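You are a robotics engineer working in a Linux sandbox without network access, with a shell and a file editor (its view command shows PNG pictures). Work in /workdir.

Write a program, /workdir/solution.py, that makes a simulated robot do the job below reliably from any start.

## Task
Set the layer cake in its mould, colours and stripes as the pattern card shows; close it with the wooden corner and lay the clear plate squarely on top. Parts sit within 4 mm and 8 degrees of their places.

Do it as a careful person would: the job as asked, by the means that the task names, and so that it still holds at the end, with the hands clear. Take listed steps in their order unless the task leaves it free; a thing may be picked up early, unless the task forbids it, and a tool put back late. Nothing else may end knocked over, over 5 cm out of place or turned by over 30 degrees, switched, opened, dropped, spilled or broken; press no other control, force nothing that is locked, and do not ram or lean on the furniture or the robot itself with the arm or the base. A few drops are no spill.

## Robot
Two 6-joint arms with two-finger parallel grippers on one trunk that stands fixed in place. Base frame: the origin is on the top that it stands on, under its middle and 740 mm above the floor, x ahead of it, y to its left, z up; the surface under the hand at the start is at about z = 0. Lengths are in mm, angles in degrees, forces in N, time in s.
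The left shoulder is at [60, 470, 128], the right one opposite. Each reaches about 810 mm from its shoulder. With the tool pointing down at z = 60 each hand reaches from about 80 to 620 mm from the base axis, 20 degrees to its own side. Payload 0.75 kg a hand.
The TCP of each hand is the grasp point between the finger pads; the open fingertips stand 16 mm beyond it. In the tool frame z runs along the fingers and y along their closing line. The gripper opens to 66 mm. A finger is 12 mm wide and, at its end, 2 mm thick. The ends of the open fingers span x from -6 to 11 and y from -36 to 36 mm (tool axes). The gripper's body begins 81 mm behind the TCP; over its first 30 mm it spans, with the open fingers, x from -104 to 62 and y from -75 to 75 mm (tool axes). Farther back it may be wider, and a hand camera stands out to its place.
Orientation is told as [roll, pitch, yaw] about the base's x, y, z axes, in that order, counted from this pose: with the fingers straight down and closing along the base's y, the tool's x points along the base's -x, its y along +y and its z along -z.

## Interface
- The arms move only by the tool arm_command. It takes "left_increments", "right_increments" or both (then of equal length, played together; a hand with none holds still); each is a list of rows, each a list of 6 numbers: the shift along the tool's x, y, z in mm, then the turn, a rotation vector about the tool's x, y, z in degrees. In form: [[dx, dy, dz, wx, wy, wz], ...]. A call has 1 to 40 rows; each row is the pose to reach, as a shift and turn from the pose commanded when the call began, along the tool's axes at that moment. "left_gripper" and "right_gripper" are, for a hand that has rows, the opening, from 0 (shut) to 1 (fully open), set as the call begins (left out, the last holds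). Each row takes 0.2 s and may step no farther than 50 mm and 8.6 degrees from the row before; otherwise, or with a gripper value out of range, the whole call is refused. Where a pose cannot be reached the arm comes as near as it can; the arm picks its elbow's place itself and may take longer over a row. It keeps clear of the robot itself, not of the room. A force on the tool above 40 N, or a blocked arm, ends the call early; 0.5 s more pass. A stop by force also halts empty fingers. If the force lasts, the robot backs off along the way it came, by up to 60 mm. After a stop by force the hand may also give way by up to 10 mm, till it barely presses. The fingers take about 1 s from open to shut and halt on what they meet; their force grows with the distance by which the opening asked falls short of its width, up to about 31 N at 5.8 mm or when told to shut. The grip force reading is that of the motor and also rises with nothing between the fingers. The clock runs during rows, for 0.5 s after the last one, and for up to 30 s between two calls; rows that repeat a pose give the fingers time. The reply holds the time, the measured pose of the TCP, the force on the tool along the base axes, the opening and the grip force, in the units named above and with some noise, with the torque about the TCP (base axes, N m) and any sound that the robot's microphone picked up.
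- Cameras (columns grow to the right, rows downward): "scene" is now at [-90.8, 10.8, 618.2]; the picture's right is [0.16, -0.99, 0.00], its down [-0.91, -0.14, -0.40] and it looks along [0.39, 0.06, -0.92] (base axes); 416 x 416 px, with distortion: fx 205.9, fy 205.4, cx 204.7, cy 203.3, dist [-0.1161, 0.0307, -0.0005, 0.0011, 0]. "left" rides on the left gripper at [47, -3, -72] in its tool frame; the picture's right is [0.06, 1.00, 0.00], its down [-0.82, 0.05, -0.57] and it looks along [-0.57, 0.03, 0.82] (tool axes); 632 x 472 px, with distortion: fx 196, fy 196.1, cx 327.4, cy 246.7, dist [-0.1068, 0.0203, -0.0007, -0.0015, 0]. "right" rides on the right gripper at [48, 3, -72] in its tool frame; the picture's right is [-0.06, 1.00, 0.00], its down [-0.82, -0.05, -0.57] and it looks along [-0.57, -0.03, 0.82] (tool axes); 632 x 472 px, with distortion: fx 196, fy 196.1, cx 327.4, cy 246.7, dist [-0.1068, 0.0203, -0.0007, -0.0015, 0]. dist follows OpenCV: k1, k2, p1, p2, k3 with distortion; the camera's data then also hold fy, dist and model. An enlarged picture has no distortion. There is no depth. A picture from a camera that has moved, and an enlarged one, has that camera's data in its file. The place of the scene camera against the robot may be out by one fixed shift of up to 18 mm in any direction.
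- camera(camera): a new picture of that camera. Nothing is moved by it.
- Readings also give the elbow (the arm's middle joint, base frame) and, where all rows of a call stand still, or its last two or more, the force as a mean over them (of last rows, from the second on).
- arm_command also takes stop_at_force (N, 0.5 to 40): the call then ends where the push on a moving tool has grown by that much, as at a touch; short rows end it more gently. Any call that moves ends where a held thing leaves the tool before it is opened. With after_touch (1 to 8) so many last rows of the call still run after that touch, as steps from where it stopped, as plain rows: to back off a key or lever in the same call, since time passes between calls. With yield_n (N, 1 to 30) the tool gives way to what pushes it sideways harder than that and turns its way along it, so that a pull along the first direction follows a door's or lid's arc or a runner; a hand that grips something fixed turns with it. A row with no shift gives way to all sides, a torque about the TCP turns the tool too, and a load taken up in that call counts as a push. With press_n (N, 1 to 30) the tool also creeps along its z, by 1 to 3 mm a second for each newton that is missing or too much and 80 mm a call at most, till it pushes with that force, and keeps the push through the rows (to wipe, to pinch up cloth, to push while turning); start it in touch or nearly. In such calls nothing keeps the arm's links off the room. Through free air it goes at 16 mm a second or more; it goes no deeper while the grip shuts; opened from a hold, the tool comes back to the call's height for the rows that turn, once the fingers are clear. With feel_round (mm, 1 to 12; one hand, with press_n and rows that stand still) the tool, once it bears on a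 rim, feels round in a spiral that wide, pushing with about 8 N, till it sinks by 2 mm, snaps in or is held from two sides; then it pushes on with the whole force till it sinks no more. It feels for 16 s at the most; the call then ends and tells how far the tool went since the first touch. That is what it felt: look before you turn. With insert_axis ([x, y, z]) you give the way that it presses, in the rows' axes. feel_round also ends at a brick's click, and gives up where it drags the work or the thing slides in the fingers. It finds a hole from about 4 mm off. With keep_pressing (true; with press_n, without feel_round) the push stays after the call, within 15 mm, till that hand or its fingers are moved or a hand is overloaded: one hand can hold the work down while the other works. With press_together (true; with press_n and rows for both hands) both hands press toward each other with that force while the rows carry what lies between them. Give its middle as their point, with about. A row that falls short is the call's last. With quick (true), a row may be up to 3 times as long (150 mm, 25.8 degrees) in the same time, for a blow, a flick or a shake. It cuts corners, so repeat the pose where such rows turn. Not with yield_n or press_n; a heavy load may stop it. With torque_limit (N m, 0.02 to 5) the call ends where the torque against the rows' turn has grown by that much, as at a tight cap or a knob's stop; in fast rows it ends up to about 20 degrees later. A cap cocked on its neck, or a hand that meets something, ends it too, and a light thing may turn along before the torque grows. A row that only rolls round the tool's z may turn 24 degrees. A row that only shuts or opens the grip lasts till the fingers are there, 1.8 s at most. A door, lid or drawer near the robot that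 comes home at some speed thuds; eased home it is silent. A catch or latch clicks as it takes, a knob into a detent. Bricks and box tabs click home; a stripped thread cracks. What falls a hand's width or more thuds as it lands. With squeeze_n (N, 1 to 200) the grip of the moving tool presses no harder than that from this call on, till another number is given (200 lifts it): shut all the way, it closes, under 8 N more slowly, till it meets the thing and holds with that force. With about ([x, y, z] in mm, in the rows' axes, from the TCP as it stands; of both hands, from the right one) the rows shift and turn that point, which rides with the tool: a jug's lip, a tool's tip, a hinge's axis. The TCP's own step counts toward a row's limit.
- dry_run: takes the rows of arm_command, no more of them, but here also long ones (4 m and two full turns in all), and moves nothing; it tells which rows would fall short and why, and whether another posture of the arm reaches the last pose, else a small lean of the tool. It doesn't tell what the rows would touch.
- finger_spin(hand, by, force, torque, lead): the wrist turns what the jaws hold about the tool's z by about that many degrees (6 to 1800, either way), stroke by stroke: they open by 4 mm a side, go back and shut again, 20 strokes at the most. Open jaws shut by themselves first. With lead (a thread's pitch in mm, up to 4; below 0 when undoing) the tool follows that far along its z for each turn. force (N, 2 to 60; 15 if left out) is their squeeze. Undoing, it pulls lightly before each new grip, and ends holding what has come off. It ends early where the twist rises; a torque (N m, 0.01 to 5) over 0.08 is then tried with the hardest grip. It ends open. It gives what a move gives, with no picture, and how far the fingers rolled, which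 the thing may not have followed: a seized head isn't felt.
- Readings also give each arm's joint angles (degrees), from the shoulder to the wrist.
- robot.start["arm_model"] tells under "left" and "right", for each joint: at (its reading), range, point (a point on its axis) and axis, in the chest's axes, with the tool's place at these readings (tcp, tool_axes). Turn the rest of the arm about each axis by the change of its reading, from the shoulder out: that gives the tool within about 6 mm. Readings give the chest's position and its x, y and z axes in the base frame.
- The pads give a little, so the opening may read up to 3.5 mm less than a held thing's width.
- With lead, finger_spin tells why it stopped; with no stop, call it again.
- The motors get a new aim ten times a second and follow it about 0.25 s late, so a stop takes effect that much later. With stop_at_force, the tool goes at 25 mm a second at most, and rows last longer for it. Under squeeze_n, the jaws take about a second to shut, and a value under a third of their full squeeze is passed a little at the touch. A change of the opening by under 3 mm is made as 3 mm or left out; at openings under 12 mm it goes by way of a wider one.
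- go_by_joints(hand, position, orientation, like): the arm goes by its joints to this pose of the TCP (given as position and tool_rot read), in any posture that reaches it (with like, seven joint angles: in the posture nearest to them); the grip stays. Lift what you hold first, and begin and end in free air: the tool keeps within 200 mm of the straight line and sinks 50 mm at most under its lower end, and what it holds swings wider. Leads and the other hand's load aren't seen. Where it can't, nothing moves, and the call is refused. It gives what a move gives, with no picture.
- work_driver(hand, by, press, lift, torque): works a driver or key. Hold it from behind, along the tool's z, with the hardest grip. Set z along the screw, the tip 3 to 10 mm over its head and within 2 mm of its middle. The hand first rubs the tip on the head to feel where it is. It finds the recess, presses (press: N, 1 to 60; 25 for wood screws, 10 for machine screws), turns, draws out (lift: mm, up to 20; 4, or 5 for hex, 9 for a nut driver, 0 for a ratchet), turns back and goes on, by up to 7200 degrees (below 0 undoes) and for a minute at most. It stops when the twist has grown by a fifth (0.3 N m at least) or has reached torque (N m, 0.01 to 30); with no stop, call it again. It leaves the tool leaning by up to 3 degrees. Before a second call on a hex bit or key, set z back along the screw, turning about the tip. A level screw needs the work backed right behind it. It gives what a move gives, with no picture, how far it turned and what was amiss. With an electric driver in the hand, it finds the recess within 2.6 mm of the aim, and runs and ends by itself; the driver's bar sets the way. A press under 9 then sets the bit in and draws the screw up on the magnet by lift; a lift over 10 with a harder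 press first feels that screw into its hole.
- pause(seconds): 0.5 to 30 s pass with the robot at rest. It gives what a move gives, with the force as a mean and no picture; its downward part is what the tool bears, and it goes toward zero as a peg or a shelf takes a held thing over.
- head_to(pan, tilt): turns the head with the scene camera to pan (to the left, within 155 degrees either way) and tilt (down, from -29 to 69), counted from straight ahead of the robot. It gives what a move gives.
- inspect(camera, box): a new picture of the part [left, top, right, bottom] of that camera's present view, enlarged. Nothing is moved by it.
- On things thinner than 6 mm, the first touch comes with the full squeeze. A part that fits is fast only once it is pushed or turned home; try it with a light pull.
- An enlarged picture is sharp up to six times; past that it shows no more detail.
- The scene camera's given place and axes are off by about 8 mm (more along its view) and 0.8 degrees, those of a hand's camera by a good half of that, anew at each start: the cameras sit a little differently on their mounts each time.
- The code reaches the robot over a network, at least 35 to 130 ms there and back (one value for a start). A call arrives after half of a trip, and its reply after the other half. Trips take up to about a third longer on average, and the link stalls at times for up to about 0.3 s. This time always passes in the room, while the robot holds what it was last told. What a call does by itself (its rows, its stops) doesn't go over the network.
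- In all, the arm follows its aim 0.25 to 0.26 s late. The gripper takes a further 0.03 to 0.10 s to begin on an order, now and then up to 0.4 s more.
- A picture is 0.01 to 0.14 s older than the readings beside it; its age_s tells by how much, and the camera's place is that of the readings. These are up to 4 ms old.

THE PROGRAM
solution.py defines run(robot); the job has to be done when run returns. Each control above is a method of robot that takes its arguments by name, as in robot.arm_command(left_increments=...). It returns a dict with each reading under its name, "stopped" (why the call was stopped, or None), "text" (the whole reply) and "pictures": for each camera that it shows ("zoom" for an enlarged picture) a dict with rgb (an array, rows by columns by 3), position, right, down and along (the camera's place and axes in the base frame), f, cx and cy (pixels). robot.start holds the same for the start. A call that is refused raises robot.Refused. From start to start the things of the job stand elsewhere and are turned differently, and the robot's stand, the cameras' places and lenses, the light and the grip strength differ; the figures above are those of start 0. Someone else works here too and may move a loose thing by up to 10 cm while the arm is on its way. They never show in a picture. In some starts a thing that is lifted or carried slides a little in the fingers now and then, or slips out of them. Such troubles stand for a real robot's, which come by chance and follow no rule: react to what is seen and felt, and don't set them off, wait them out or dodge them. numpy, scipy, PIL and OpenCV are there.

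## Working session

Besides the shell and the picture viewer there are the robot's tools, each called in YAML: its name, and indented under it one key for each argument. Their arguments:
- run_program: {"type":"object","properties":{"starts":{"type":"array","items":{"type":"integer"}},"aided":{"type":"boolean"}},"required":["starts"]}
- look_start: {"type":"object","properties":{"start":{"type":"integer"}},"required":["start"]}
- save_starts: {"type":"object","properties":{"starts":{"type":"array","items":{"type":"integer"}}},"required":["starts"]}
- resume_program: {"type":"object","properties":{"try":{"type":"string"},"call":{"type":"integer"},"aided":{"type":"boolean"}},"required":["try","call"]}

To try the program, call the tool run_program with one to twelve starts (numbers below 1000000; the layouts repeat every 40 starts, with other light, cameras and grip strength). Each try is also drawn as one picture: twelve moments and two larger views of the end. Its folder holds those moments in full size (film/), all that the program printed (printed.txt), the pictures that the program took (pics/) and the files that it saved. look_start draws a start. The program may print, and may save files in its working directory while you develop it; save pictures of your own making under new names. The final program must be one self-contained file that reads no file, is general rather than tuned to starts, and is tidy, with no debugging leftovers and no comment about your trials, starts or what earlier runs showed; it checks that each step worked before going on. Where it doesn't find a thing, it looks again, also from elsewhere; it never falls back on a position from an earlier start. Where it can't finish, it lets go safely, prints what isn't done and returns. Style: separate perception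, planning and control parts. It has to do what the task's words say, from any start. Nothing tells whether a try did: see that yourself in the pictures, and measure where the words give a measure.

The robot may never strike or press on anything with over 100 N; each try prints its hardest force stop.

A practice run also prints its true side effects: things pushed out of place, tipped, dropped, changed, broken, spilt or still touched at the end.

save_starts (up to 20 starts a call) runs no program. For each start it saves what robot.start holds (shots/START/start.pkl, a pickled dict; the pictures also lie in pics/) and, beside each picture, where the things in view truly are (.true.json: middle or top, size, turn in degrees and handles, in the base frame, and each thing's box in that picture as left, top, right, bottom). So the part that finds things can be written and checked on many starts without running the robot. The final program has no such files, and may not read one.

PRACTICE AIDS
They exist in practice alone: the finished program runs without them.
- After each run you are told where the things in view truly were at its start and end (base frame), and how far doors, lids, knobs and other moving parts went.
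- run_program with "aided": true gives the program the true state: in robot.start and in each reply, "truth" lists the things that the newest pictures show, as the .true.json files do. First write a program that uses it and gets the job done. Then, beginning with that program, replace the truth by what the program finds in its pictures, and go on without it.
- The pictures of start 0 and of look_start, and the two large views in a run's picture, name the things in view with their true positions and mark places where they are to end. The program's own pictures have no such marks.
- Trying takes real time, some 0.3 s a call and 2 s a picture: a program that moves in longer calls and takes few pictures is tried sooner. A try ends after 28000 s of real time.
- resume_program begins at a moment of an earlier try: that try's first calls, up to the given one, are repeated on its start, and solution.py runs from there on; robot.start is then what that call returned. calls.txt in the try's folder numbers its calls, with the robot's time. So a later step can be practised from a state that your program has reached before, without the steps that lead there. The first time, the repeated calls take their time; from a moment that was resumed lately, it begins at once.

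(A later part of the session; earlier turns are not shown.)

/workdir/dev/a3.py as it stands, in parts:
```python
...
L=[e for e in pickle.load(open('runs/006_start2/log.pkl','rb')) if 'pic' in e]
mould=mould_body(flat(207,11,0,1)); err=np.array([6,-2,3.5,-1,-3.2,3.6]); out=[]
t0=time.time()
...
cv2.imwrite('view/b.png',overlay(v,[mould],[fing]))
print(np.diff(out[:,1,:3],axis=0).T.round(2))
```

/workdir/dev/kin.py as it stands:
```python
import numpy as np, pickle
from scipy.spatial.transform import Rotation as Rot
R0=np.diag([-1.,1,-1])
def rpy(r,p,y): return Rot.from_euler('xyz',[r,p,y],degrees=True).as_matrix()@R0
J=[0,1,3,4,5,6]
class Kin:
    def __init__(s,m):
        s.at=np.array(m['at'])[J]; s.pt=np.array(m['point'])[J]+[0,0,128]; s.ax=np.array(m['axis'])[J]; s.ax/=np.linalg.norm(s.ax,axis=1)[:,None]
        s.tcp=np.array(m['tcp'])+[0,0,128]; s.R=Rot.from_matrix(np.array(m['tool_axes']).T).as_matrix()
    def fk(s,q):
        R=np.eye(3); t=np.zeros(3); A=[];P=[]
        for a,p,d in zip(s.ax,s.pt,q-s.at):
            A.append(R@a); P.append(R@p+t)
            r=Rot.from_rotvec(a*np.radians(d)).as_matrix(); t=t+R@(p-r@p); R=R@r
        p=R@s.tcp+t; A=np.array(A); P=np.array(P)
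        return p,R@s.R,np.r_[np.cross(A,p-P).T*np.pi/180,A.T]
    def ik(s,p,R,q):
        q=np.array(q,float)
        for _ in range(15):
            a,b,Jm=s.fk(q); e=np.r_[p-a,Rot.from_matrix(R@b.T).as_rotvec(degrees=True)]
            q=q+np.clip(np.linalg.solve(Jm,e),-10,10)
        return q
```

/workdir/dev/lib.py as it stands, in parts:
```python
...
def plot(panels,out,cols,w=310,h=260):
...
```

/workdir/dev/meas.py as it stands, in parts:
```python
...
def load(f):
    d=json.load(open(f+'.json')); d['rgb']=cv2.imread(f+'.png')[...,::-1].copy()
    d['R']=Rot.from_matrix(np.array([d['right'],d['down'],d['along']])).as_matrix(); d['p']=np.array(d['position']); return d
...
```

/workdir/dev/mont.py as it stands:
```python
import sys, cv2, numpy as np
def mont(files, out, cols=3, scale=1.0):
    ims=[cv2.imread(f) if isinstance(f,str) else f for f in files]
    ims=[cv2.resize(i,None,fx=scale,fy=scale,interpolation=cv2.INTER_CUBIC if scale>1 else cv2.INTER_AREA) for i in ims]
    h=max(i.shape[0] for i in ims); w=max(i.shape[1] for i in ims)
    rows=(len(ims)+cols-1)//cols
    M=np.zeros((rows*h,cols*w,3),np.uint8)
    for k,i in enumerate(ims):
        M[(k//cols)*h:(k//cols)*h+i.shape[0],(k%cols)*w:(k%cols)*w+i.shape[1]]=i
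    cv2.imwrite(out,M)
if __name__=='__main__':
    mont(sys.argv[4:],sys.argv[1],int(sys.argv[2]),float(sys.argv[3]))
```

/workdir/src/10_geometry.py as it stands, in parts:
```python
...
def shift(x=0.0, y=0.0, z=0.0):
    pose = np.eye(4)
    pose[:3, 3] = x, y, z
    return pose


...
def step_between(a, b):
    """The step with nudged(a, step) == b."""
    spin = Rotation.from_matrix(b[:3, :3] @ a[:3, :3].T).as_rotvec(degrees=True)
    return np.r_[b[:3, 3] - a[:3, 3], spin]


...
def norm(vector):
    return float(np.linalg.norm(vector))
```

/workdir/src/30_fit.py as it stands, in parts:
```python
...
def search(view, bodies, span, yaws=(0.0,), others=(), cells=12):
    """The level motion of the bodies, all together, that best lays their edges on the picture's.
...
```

View /workdir/view/a.png

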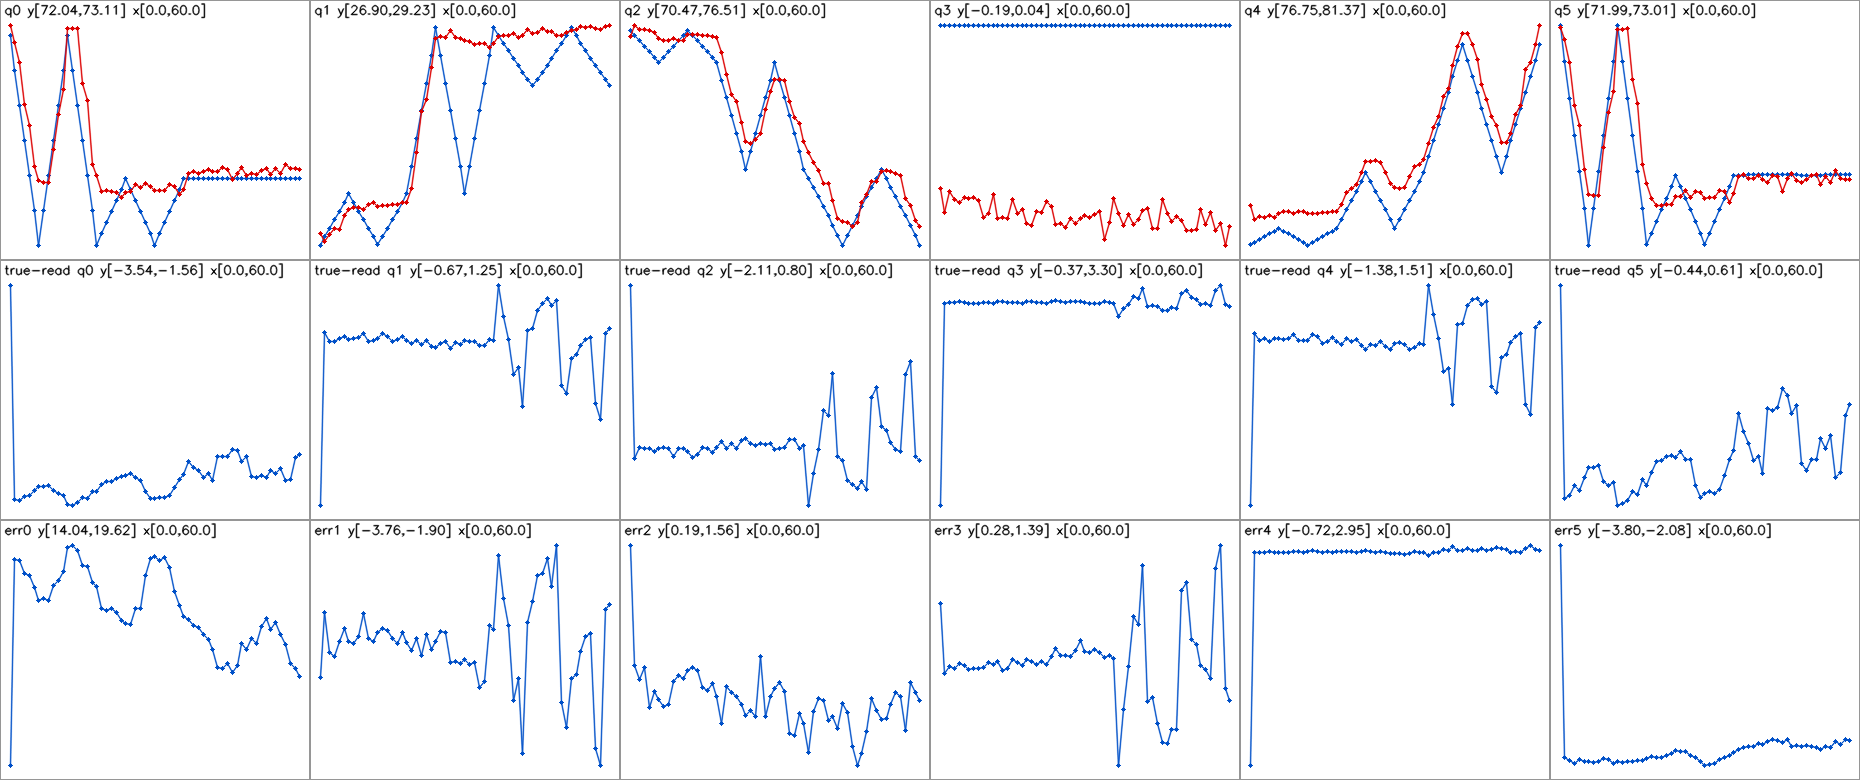

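View /workdir/view/b.png

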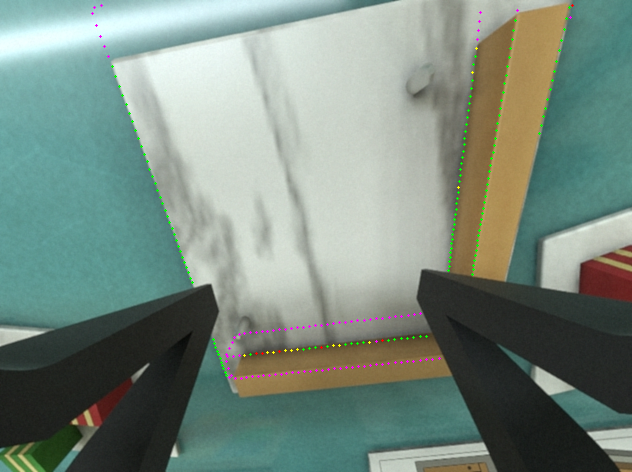

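```bash
cd /workdir; python3 - <<'E'
s=open('/workdir/dev/a3.py').read()
s=s.replace("err=np.array([6,-2,3.5,-1,-3.2,3.6])","err=np.zeros(6)")
s=s.replace("    fit(v,","""    if not out:
        sc,mo=search(v,[mould],30,(-6,-3,0,3,6),[fing]); print(sc,step_between(np.eye(4),mo)); v.pose=inv(mo)@v.pose; fing.pose=inv(mo)@fing.pose
        fit(v,{mould:0},[8,8,8,3,3,3],[fing],reaches=(16,12,8)); fing.pose=v.pose@inv(mount)@shift(9.6,2.7,12.8)
    fit(v,""").replace("print(np.diff","#")
open('/workdir/dev/a3.py','w').write(s)
E
python3 dev/a3.py; python3 -c "
import cv2
a=cv2.imread('/workdir/view/a.png')[260:]; b=cv2.imread('/workdir/view/b.png')
import numpy as np
c=np.zeros((520+472,a.shape[1],3),np.uint8); c[:520]=a; c[520:,:632]=b; cv2.imwrite('/workdir/view/a.png',c)"
```

```text
0.5762933492660522 [  3.42 -10.41   0.     0.     0.     3.  ]
3.924635171890259 61 0.9607142857142857 [0.37 0.5  0.11 0.16 0.12 0.04]
```

View /workdir/view/a.png

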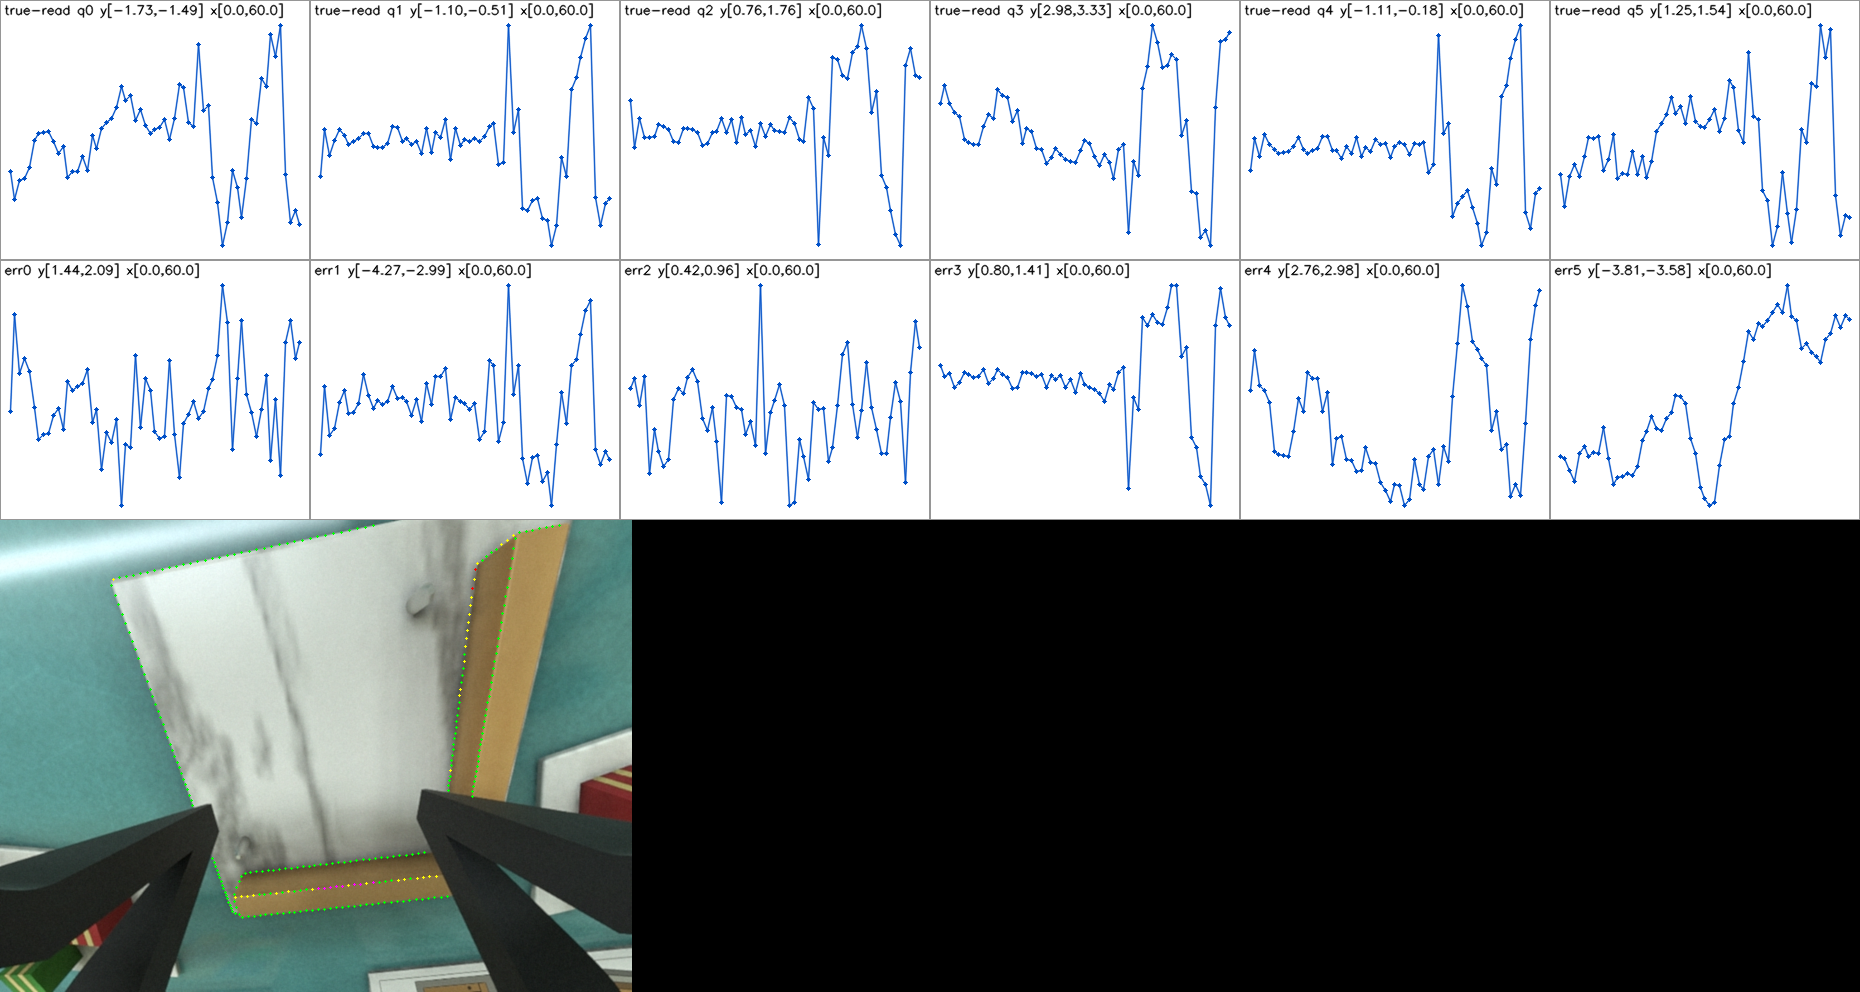

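```bash
cd /workdir; cat > dev/e3.py <<'E'
def run(robot):
    rng=np.random.default_rng(int(abs(robot.start['left_position'][0])*10))
    S=('left','right'); K={s:Kin(robot.start['arm_model'][s]) for s in S}; cmd={}; q={}; log=[]
    for s,y in zip(S,(300,-300)):
        r=robot.go_by_joints(hand=s,position=[200,y,200],orientation=[0,0,0],like=robot.start[s+'_joint angles'])
        print(r['text'][:400] if s=='left' else '', r[s+'_position'])
        cmd[s]=(np.array([200.,y,200]),rpy(0,0,0)); q[s]=K[s].ik(*cmd[s],np.array(r[s+'_joint angles'])[J])
    def send(path,tag):
        a={}
        for s in S:
            p0,R0_=cmd[s]; rows=[]
            for qq in path[s]:
                p,R,_=K[s].fk(qq); rows.append([float(v) for v in np.r_[R0_.T@(p-p0),Rot.from_matrix(R0_.T@R).as_rotvec(degrees=True)]])
            a[s+'_increments']=rows; cmd[s]=(p,R); q[s]=qq
        r=robot.arm_command(**a)
        if r['stopped']: print(r['stopped'])
        log.append(dict(tag=tag,path=path,r={k:v for k,v in r.items() if k not in ('pictures','text')}))
    for pl,pr,yl,yr in (((200,300,170),(200,-300,170),0,0),((220,-40,150),(250,-330,150),0,90),((280,200,150),(280,-200,150),-90,-90),((230,370,150),(220,40,150),0,0),((200,80,150),(80,-220,150),90,0),((80,230,150),(180,-60,150),0,90)):
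        g={s:K[s].ik(np.array(p,float),rpy(0,0,y),q[s]) for s,p,y in zip(S,(pl,pr),(yl,yr))}
        send({s:[q[s]+(g[s]-q[s])*(k+1)/30 for k in range(30)] for s in S},'far')
        for k in range(26):
            n=int(rng.choice([1,3,6])); path={}
            for s in S:
                d=rng.choice([0,.25,.5,1,1.5,2.5],6)*rng.choice([-1,1],6)*[.7,1.2,1,1,1,1]
                d=np.where(abs(q[s]+d-g[s])>3,-d,d)
                path[s]=[q[s]+d*(i+1)/n for i in range(n)]
            send(path,'step')
    pickle.dump(dict(log=log,model=robot.start['arm_model']),open('log.pkl','wb'))
E
cat dev/kin.py dev/e3.py > solution.py
```

```text
(no output)
```

run_program:
  starts: [2,4]

```text
start 2: the program ran to its end; ended at 230 s after 164 calls; force stops 0; side effects: none; picture: runs/007_start2/film.png
truly, at the start (base frame, mm): cake mould middle [207.0, 11.0, 26.0], turned -89.0 degrees; striped cake block middle [212.0, 295.0, 27.0], turned 20.0 degrees; striped cake block middle [310.0, -372.0, 27.0], turned -97.0 degrees; striped cake block middle [306.0, 189.0, 27.0], turned -78.0 degrees; striped cake block middle [197.0, 356.0, 27.0], turned 23.0 degrees; striped cake block middle [291.0, 250.0, 27.0], turned -73.0 degrees; striped cake block middle [272.0, -235.0, 27.0], turned -106.0 degrees; striped cake block middle [242.0, 173.0, 27.0], turned 18.0 degrees; striped cake block middle [336.0, -249.0, 27.0], turned -3.0 degrees; striped cake block middle [349.0, -187.0, 27.0], turned -108.0 degrees; striped cake block middle [246.0, -359.0, 27.0], turned -108.0 degrees; striped cake block middle [285.0, -174.0, 27.0], turned -15.0 degrees; striped cake block middle [323.0, -311.0, 27.0], turned -103.0 degrees; striped cake block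 middle [276.0, 311.0, 27.0], turned -68.0 degrees; striped cake block middle [227.0, 234.0, 27.0], turned -68.0 degrees; striped cake block middle [261.0, 372.0, 27.0], turned -71.0 degrees
truly, at the end (base frame, mm): cake mould middle [207.0, 11.0, 26.0], turned -89.0 degrees; striped cake block middle [212.0, 295.0, 27.0], turned 20.0 degrees; striped cake block middle [310.0, -372.0, 27.0], turned -97.0 degrees; striped cake block middle [306.0, 189.0, 27.0], turned -78.0 degrees; striped cake block middle [197.0, 356.0, 27.0], turned 23.0 degrees; striped cake block middle [291.0, 250.0, 27.0], turned -73.0 degrees; striped cake block middle [272.0, -235.0, 27.0], turned -106.0 degrees; striped cake block middle [242.0, 173.0, 27.0], turned 18.0 degrees; striped cake block middle [336.0, -249.0, 27.0], turned -3.0 degrees; striped cake block middle [349.0, -187.0, 27.0], turned -108.0 degrees; striped cake block middle [246.0, -359.0, 27.0], turned -108.0 degrees; striped cake block middle [285.0, -174.0, 27.0], turned -15.0 degrees; striped cake block middle [323.0, -311.0, 27.0], turned -103.0 degrees; striped cake block middle [276.0, 311.0, 27.0], turned -68.0 degrees; striped cake block middle [227.0, 234.0, 27.0], turned -68.0 degrees; striped cake block middle [261.0, 372.0, 27.0], turned -71.0 degrees
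clock: 2.4
left_position: [200.2, 299.9, 197.2]
left_tool_rot: [0.8, 0.7, 0.0]
left_force: [3.4, -3.8, 3.6]
left_wrist_torque: [0.25, 0.16, 0.0]
left_finger_gap: 66.1
left_grasp_force: 0.1
left_joint angles: [50.4, -25.3, 0.0, 120.6, 0.1, 85.8, 50.4]
left_elbow: [12.9, 526.9, 425.0]
right_position: [308.4, -283.1, 330.8]
right_tool_rot: [-0.5, 0.5, 0.1]
right_force: [0.1, -0.4, -0.6]
right_wrist_t [200.2, 299.9, 197.2]
 [200.9, -300.4, 197.3]

start 4: the program ran to its end; ended at 223 s after 164 calls; force stops 0; side effects: none; picture: runs/007_start4/film.png
truly, at the start (base frame, mm): cake mould middle [253.0, 59.0, 26.0], turned -76.0 degrees; striped cake block middle [273.0, 355.0, 27.0], turned 9.0 degrees; striped cake block middle [360.0, -340.0, 27.0], turned -84.0 degrees; striped cake block middle [346.0, 233.0, 27.0], turned -89.0 degrees; striped cake block middle [269.0, 418.0, 27.0], turned 13.0 degrees; striped cake block middle [342.0, 296.0, 27.0], turned -83.0 degrees; striped cake block middle [292.0, -215.0, 27.0], turned -93.0 degrees; striped cake block middle [280.0, 229.0, 27.0], turned 7.0 degrees; striped cake block middle [358.0, -214.0, 27.0], turned 10.0 degrees; striped cake block middle [357.0, -151.0, 27.0], turned -95.0 degrees; striped cake block middle [294.0, -341.0, 27.0], turned -95.0 degrees; striped cake block middle [291.0, -152.0, 27.0], turned -2.0 degrees; striped cake block middle [359.0, -277.0, 27.0], turned -90.0 degrees; striped cake block middle [338.0, 359.0, 27.0], turned -79.0 degrees; striped cake block middle [276.0, 292.0, 27.0], turned -78.0 degrees; striped cake block middle [335.0, 422.0, 27.0], turned -82.0 degrees
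truly, at the end (base frame, mm): cake mould middle [169.0, 75.0, 26.0], turned -75.0 degrees; striped cake block middle [273.0, 355.0, 27.0], turned 9.0 degrees; striped cake block middle [360.0, -340.0, 27.0], turned -84.0 degrees; striped cake block middle [346.0, 233.0, 27.0], turned -89.0 degrees; striped cake block middle [269.0, 418.0, 27.0], turned 13.0 degrees; striped cake block middle [342.0, 296.0, 27.0], turned -83.0 degrees; striped cake block middle [292.0, -215.0, 27.0], turned -93.0 degrees; striped cake block middle [280.0, 229.0, 27.0], turned 7.0 degrees; striped cake block middle [358.0, -214.0, 27.0], turned 10.0 degrees; striped cake block middle [357.0, -151.0, 27.0], turned -95.0 degrees; striped cake block middle [294.0, -341.0, 27.0], turned -95.0 degrees; striped cake block middle [291.0, -152.0, 27.0], turned -2.0 degrees; striped cake block middle [359.0, -277.0, 27.0], turned -90.0 degrees; striped cake block middle [338.0, 359.0, 27.0], turned -79.0 degrees; striped cake block middle [276.0, 292.0, 27.0], turned -78.0 degrees; striped cake block middle [335.0, 422.0, 27.0], turned -82.0 degrees
clock: 2.0
left_position: [199.8, 299.6, 197.0]
left_tool_rot: [0.7, 0.7, 0.1]
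left_force: [4.2, -6.1, 3.3]
left_wrist_torque: [0.2, 0.1, 0.0]
left_finger_gap: 66.1
left_grasp_force: 0.1
left_joint angles: [50.6, -25.4, 0.0, 120.7, 0.1, 85.7, 50.6]
left_elbow: [13.1, 528.0, 425.0]
right_position: [299.9, -187.5, 293.0]
right_tool_rot: [-0.8, 0.4, 0.1]
right_force: [0.9, 1.5, 0.4]
right_wrist_torqu [199.8, 299.6, 197.0]
 [200.4, -300.0, 197.5]
```

```bash
cd /workdir; ls runs
```

```text
002_start1
004_start1
005_start2
006_start2
007_start2
007_start4
```

```bash
cd /workdir; ls runs/007_start4/film; cat > dev/a4.py <<'E'
exec(open('/workdir/dev/lib.py').read())
from kin import Kin,J,rpy
rows=[]
for run in ('007_start2','007_start4'):
    D=pickle.load(open(f'runs/{run}/log.pkl','rb'))
    for s in ('left','right'):
        K=Kin(D['model'][s]); prev=None
        for e in D['log']:
            r=e['r']; qc=e['path'][s][-1]; q=K.ik(np.array(r[s+'_position']),rpy(*r[s+'_tool_rot']),qc)
            if prev is not None: rows.append(dict(run=run,s=s,tag=e['tag'],n=len(e['path'][s]),qc=qc,q=q,dq=q-prev[1],dc=qc-prev[0],lag0=prev[1]-prev[0],rad=norm(K.fk(q)[0][:2]-K.pt[0][:2])))
            prev=(qc,q)
pickle.dump(rows,open('dev/fr.pkl','wb'))
P=[]
for run in ('007_start2','007_start4'):
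  for s in ('left','right')[:2 if run[-1]=='2' else 1]:
    for j in range(6):
        R=[r for r in rows if r['run']==run and r['s']==s and r['tag']=='step']
        P.append((f'{s[0]} q{j} dq/lag',[np.array([(r['dq'][j],r['q'][j]-r['qc'][j]) for r in R if r['n']==n]) for n in (1,3,6)]))
for j in range(6):
    R=[r for r in rows if r['tag']=='step']
    P.append((f'q{j} rad/lag',[np.array([(r['rad'],r['q'][j]-r['qc'][j]) for r in R if r['dq'][j]*d>.35 and r['run'][-1]==k]) for k in '24' for d in (1,-1)]))
plot(P,'view/a.png',6)
E
python3 dev/a4.py; python3 -c "
import cv2
a=cv2.imread('/workdir/runs/007_start4/film.png'); print(a.shape); cv2.imwrite('/workdir/view/b.png',cv2.resize(a,None,fx=.7,fy=.7,interpolation=cv2.INTER_AREA))"
```

```text
00_0s.png
01_22s.png
02_40s.png
03_52s.png
04_68s.png
05_88s.png
06_105s.png
07_124s.png
08_146s.png
09_169s.png
10_199s.png
11_223s.png
(1000, 1280, 3)
```

View /workdir/view/a.png

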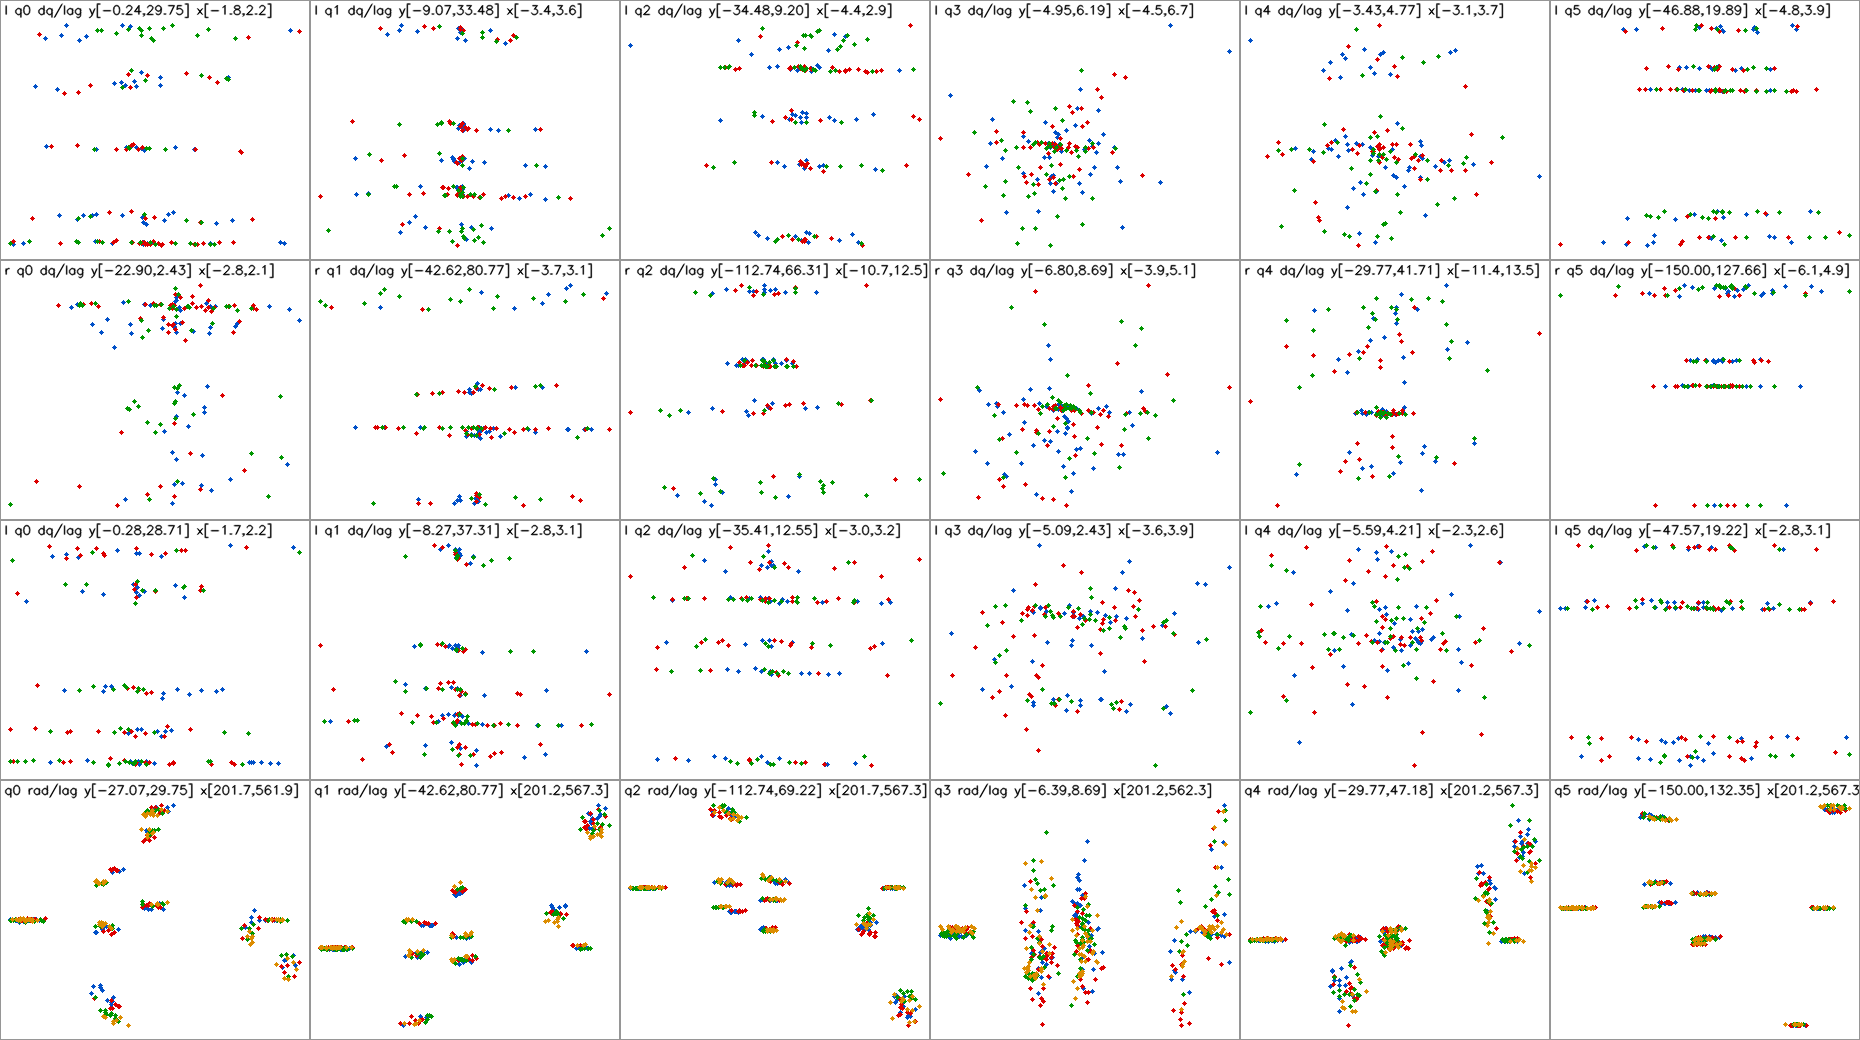

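View /workdir/view/b.png

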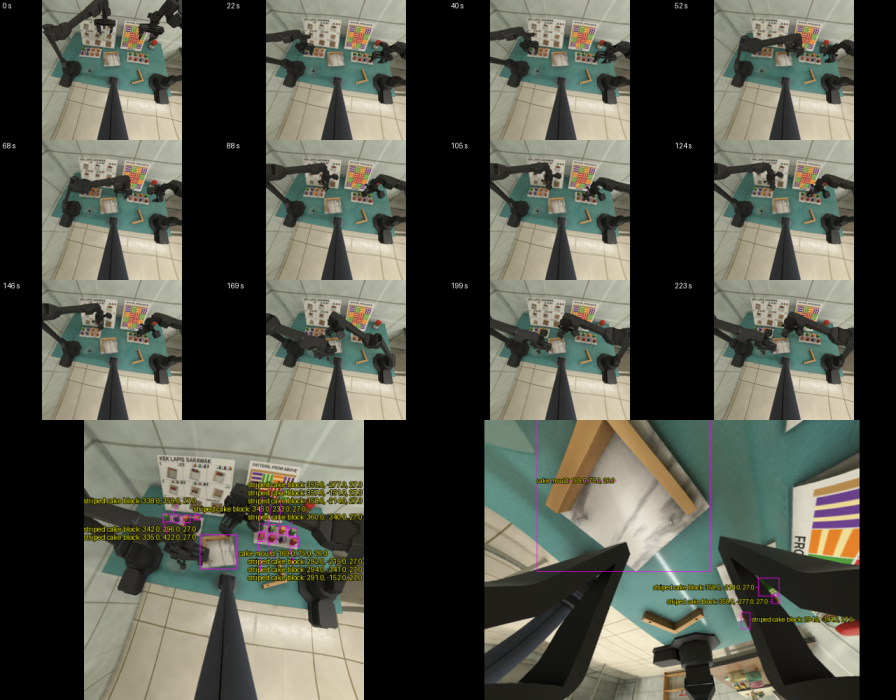

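```bash
cd /workdir; cat > dev/a5.py <<'E'
exec(open('/workdir/dev/lib.py').read())
from kin import Kin,J,rpy
D=pickle.load(open(f'runs/007_start2/log.pkl','rb'))
for i,e in enumerate(D['log']):
    if e['tag']=='far' or i in (26,28):
        r=e['r']
        for s in ('left','right'):
            K=Kin(D['model'][s]); print(i,s,r['clock'],e['path'][s][-1].round(0),K.fk(e['path'][s][-1])[0].round(0),r[s+'_position'],r[s+'_tool_rot'],r[s+'_joint angles'])
        print({k:v for k,v in r.items() if not k.startswith(('left_','right_','chest','head','clock'))})
E
python3 dev/a5.py
```

```text
0 left 10.7 [ 51. -25. 126.   0.  80.  50.] [200. 300. 170.] [199.3, 301.0, 169.4] [0.3, 0.3, 0.0] [50.4, -25.3, 0.0, 126.0, 0.1, 79.8, 50.4]
0 right 10.7 [ 51. -25. 126.   0.  79.  50.] [ 200. -300.  170.] [200.0, -300.5, 170.7] [-0.3, 0.1, 0.0] [50.5, -25.2, 0.0, 125.7, 0.0, 79.9, 50.4]
{'stopped': None, "left joints allow a turn about the tool's z of": [220.0, -120.0], "right joints allow a turn about the tool's z of": [120.0, -220.0]}
26 left 45.5 [ 50. -26. 129.   1.  78.  48.] [194. 306. 158.] [194.0, 305.4, 154.9] [0.8, 1.3, -1.5] [50.4, -25.3, 0.0, 128.8, 0.5, 78.0, 48.7]
26 right 45.5 [ 51. -25. 127.   1.  80.  48.] [ 191. -302.  163.] [193.1, -302.3, 159.9] [-1.7, 2.6, 2.6] [50.7, -24.1, 0.0, 126.9, 0.9, 80.1, 47.9]
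{'stopped': None, "left joints allow a turn about the tool's z of": [220.0, -120.0], "right joints allow a turn about the tool's z of": [120.0, -220.0]}
27 left 52.2 [73. 39. 46.  0. 95. 73.] [220. -40. 150.] [219.6, -38.7, 141.3] [0.9, 0.6, -0.3] [72.5, 39.7, 0.0, 46.4, 0.3, 94.9, 72.1]
27 right 52.2 [ 36. -21. 127.  -0.  75. -54.] [ 250. -330.  150.] [247.9, -331.6, 147.1] [0.6, 0.5, 90.0] [36.4, -21.1, 0.0, 127.1, -0.1, 74.8, -53.6]
{'stopped': None, "left joints allow a turn about the tool's z of": [240.0, -100.0], "right joints allow a turn about the tool's z of": [230.0, -120.0]}
28 left 53.6 [73. 40. 47.  0. 97. 73.] [214. -32. 131.] [215.3, -31.2, 126.1] [4.4, 1.5, -0.3] [72.7, 40.8, 0.0, 47.5, 0.1, 96.3, 72.4]
28 right 53.6 [ 37. -19. 126.  -1.  74. -54.] [ 254. -325.  148.] [251.2, -328.4, 143.2] [0.9, 1.3, 90.8] [36.9, -19.4, 0.0, 126.5, -0.5, 74.5, -53.7]
{'stopped': None, "left joints allow a turn about the tool's z of": [240.0, -100.0], "right joints allow a turn about the tool's z of": [230.0, -120.0]}
54 left 90.6 [ 51.  -0. 105.  -0.  75. -39.] [280. 200. 150.] [282.3, 156.8, 148.5] [-1.2, 1.9, -74.5] [54.4, 7.9, 0.0, 95.4, 0.5, 79.0, -20.2]
54 right 90.6 [  51.   -0.  105.    0.   75. -206.] [ 280. -200.  150.] [278.2, -231.2, 149.2] [0.8, -0.8, -136.8] [48.0, -4.1, 0.0, 110.1, -0.7, 74.8, -175.1]
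{'stopped': None, 'right hand out of reach, approached as far as the arm can': 'row 25 (row 25: joint 6 at its end (1 is at the shoulder); short by 4.0 mm and 6.0 degrees)', "left joints allow a turn about the tool's z of": [150.0, -190.0], "right joints allow a turn about the tool's z of": [350.0, 0.0]}
81 left 120.7 [ 30. -29. 133.   0.  77.  30.] [230. 370. 150.] [283.0, 164.9, 164.1] [-1.1, -2.8, -67.1] [53.0, 3.1, 0.0, 98.6, 1.8, 75.9, -14.6]
81 right 120.7 [  73.   39.   46.    0.   95. -287.] [220.  40. 150.] [284.2, -222.7, 139.8] [2.6, -4.7, -135.2] [49.2, 0.8, 0.0, 106.3, -2.3, 77.7, -175.2]
{'stopped': None, 'right hand out of reach, approached as far as the arm can': 'row 2 (row 2: joint 6 at its end (1 is at the shoulder); short by 10.0 mm and 4.0 degrees)', "left joints allow a turn about the tool's z of": [160.0, -190.0], "right joints allow a turn about the tool's z of": [350.0, 0.0]}
108 left 158.0 [ 70.  12.  89.   0.  79. 160.] [200.  80. 150.] [5.2, 79.8, 169.1] [-3.5, 0.0, 23.1] [98.9, 5.5, 0.0, 94.6, -1.8, 76.9, 122.3]
108 right 158.0 [  85.  -18.  124.    0.   74. -275.] [  80. -220.  150.] [200.4, 62.2, 117.3] [3.9, -5.9, -136.9] [75.3, 57.0, 0.0, 18.6, -0.2, 111.3, -148.1]
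{'stopped': None, "left joints allow a turn about the tool's z of": [120.0, -50.0], "right joints allow a turn about the tool's z of": [320.0, -20.0]}
135 left 198.2 [ 85. -20. 126.   0.  74.  85.] [ 80. 230. 150.] [18.3, 133.4, 177.2] [-4.3, -1.5, -6.3] [98.0, -5.7, 0.0, 106.4, -1.6, 75.0, 91.9]
135 right 198.2 [  74.   14.   86.   -0.   80. -376.] [180. -60. 150.] [216.9, 1.7, 132.5] [1.4, -9.5, -113.2] [71.8, 37.6, 0.0, 52.4, -0.6, 99.6, -175.2]
{'stopped': None, 'right hand out of reach, approached as far as the arm can': 'row 9 (row 9: joint 6 at its end (1 is at the shoulder); short by 5.0 mm and 2.0 degrees)', "left joints allow a turn about the tool's z of": [260.0, -80.0], "right joints allow a turn about the tool's z of": [350.0, 0.0]}
```

```bash
cd /workdir; python3 - <<'E'
s=open('dev/e3.py').read()
s=s.replace("g={s:K[s].ik(np.array(p,float),rpy(0,0,y),q[s]) for","g={s:K[s].ik(np.array(p,float),rpy(0,0,y),[60,10,90,0,80,60+(y if s=='left' else -y)]) for")
s=s.replace("if r['stopped']: print(r['stopped'])","if r['stopped'] or any('reach' in k for k in r): print(r['text'][-400:]); raise SystemExit")
s=s.replace("print(r['text'][:400] if s=='left' else '', r[s+'_position'])","")
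s=s.replace("((200,80,150),(80,-220,150),90,0),((80,230,150),(180,-60,150),0,90))","((200,100,150),(100,-240,150),0,0),((100,270,150),(200,-60,150),0,90))")
open('dev/e3.py','w').write(s)
E
cat dev/kin.py dev/e3.py > solution.py
```

```text
(no output)
```

run_program:
  starts: [3,5]

```text
start 3: the program ran to its end; ended at 243 s after 164 calls; force stops 0; side effects: none; picture: runs/008_start3/film.png
truly, at the start (base frame, mm): cake mould middle [180.0, 41.0, 26.0], turned -100.0 degrees; striped cake block middle [220.0, 367.0, 27.0], turned 19.0 degrees; striped cake block middle [319.0, -324.0, 27.0], turned -83.0 degrees; striped cake block middle [313.0, 259.0, 27.0], turned -79.0 degrees; striped cake block middle [205.0, 428.0, 27.0], turned 23.0 degrees; striped cake block middle [298.0, 321.0, 27.0], turned -73.0 degrees; striped cake block middle [248.0, -201.0, 27.0], turned -92.0 degrees; striped cake block middle [248.0, 244.0, 27.0], turned 17.0 degrees; striped cake block middle [314.0, -198.0, 27.0], turned 11.0 degrees; striped cake block middle [312.0, -136.0, 27.0], turned -94.0 degrees; striped cake block middle [253.0, -327.0, 27.0], turned -94.0 degrees; striped cake block middle [246.0, -138.0, 27.0], turned -1.0 degrees; striped cake block middle [316.0, -261.0, 27.0], turned -89.0 degrees; striped cake block middle [284.0, 382.0, 27.0], turned -69.0 degrees; striped cake block middle [234.0, 306.0, 27.0], turned -68.0 degrees; striped cake block middle [269.0, 443.0, 27.0], turned -72.0 degrees
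truly, at the end (base frame, mm): cake mould middle [180.0, 41.0, 26.0], turned -100.0 degrees; striped cake block middle [220.0, 367.0, 27.0], turned 19.0 degrees; striped cake block middle [319.0, -324.0, 27.0], turned -83.0 degrees; striped cake block middle [313.0, 259.0, 27.0], turned -79.0 degrees; striped cake block middle [205.0, 428.0, 27.0], turned 23.0 degrees; striped cake block middle [298.0, 321.0, 27.0], turned -73.0 degrees; striped cake block middle [248.0, -201.0, 27.0], turned -92.0 degrees; striped cake block middle [248.0, 244.0, 27.0], turned 17.0 degrees; striped cake block middle [314.0, -198.0, 27.0], turned 11.0 degrees; striped cake block middle [312.0, -136.0, 27.0], turned -94.0 degrees; striped cake block middle [253.0, -327.0, 27.0], turned -94.0 degrees; striped cake block middle [246.0, -138.0, 27.0], turned -1.0 degrees; striped cake block middle [316.0, -261.0, 27.0], turned -89.0 degrees; striped cake block middle [284.0, 382.0, 27.0], turned -69.0 degrees; striped cake block middle [234.0, 306.0, 27.0], turned -68.0 degrees; striped cake block middle [269.0, 443.0, 27.0], turned -72.0 degrees

start 5: the program ran to its end; ended at 246 s after 164 calls; force stops 0; side effects: none; picture: runs/008_start5/film.png
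truly, at the start (base frame, mm): cake mould middle [175.0, 44.0, 26.0], turned -79.0 degrees; striped cake block middle [207.0, 379.0, 27.0], turned 9.0 degrees; striped cake block middle [307.0, -318.0, 27.0], turned -72.0 degrees; striped cake block middle [278.0, 256.0, 27.0], turned -89.0 degrees; striped cake block middle [204.0, 442.0, 27.0], turned 12.0 degrees; striped cake block middle [276.0, 319.0, 27.0], turned -84.0 degrees; striped cake block middle [214.0, -210.0, 27.0], turned -81.0 degrees; striped cake block middle [212.0, 253.0, 27.0], turned 6.0 degrees; striped cake block middle [278.0, -195.0, 27.0], turned 22.0 degrees; striped cake block middle [264.0, -134.0, 27.0], turned -83.0 degrees; striped cake block middle [242.0, -333.0, 27.0], turned -83.0 degrees; striped cake block middle [200.0, -148.0, 27.0], turned 10.0 degrees; striped cake block middle [292.0, -256.0, 27.0], turned -78.0 degrees; striped cake block middle [273.0, 382.0, 27.0], turned -80.0 degrees; striped cake block middle [210.0, 316.0, 27.0], turned -79.0 degrees; striped cake block middle [270.0, 445.0, 27.0], turned -83.0 degrees
truly, at the end (base frame, mm): cake mould middle [175.0, 44.0, 26.0], turned -79.0 degrees; striped cake block middle [207.0, 379.0, 27.0], turned 9.0 degrees; striped cake block middle [307.0, -318.0, 27.0], turned -72.0 degrees; striped cake block middle [278.0, 256.0, 27.0], turned -89.0 degrees; striped cake block middle [204.0, 442.0, 27.0], turned 12.0 degrees; striped cake block middle [276.0, 319.0, 27.0], turned -84.0 degrees; striped cake block middle [214.0, -210.0, 27.0], turned -81.0 degrees; striped cake block middle [212.0, 253.0, 27.0], turned 6.0 degrees; striped cake block middle [278.0, -195.0, 27.0], turned 22.0 degrees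; striped cake block middle [264.0, -134.0, 27.0], turned -83.0 degrees; striped cake block middle [242.0, -333.0, 27.0], turned -83.0 degrees; striped cake block middle [200.0, -148.0, 27.0], turned 10.0 degrees; striped cake block middle [292.0, -256.0, 27.0], turned -78.0 degrees; striped cake block middle [273.0, 382.0, 27.0], turned -80.0 degrees; striped cake block middle [210.0, 316.0, 27.0], turned -79.0 degrees; striped cake block middle [270.0, 445.0, 27.0], turned -83.0 degrees
```

```bash
cd /workdir; sed -i "s/007_start2/008_start3/g; s/007_start4/008_start5/g; s/run\[-1\]=='2'/run[-1]=='3'/; s/in '24'/in '35'/" dev/a4.py; python3 dev/a4.py
```

```text
(no output)
```

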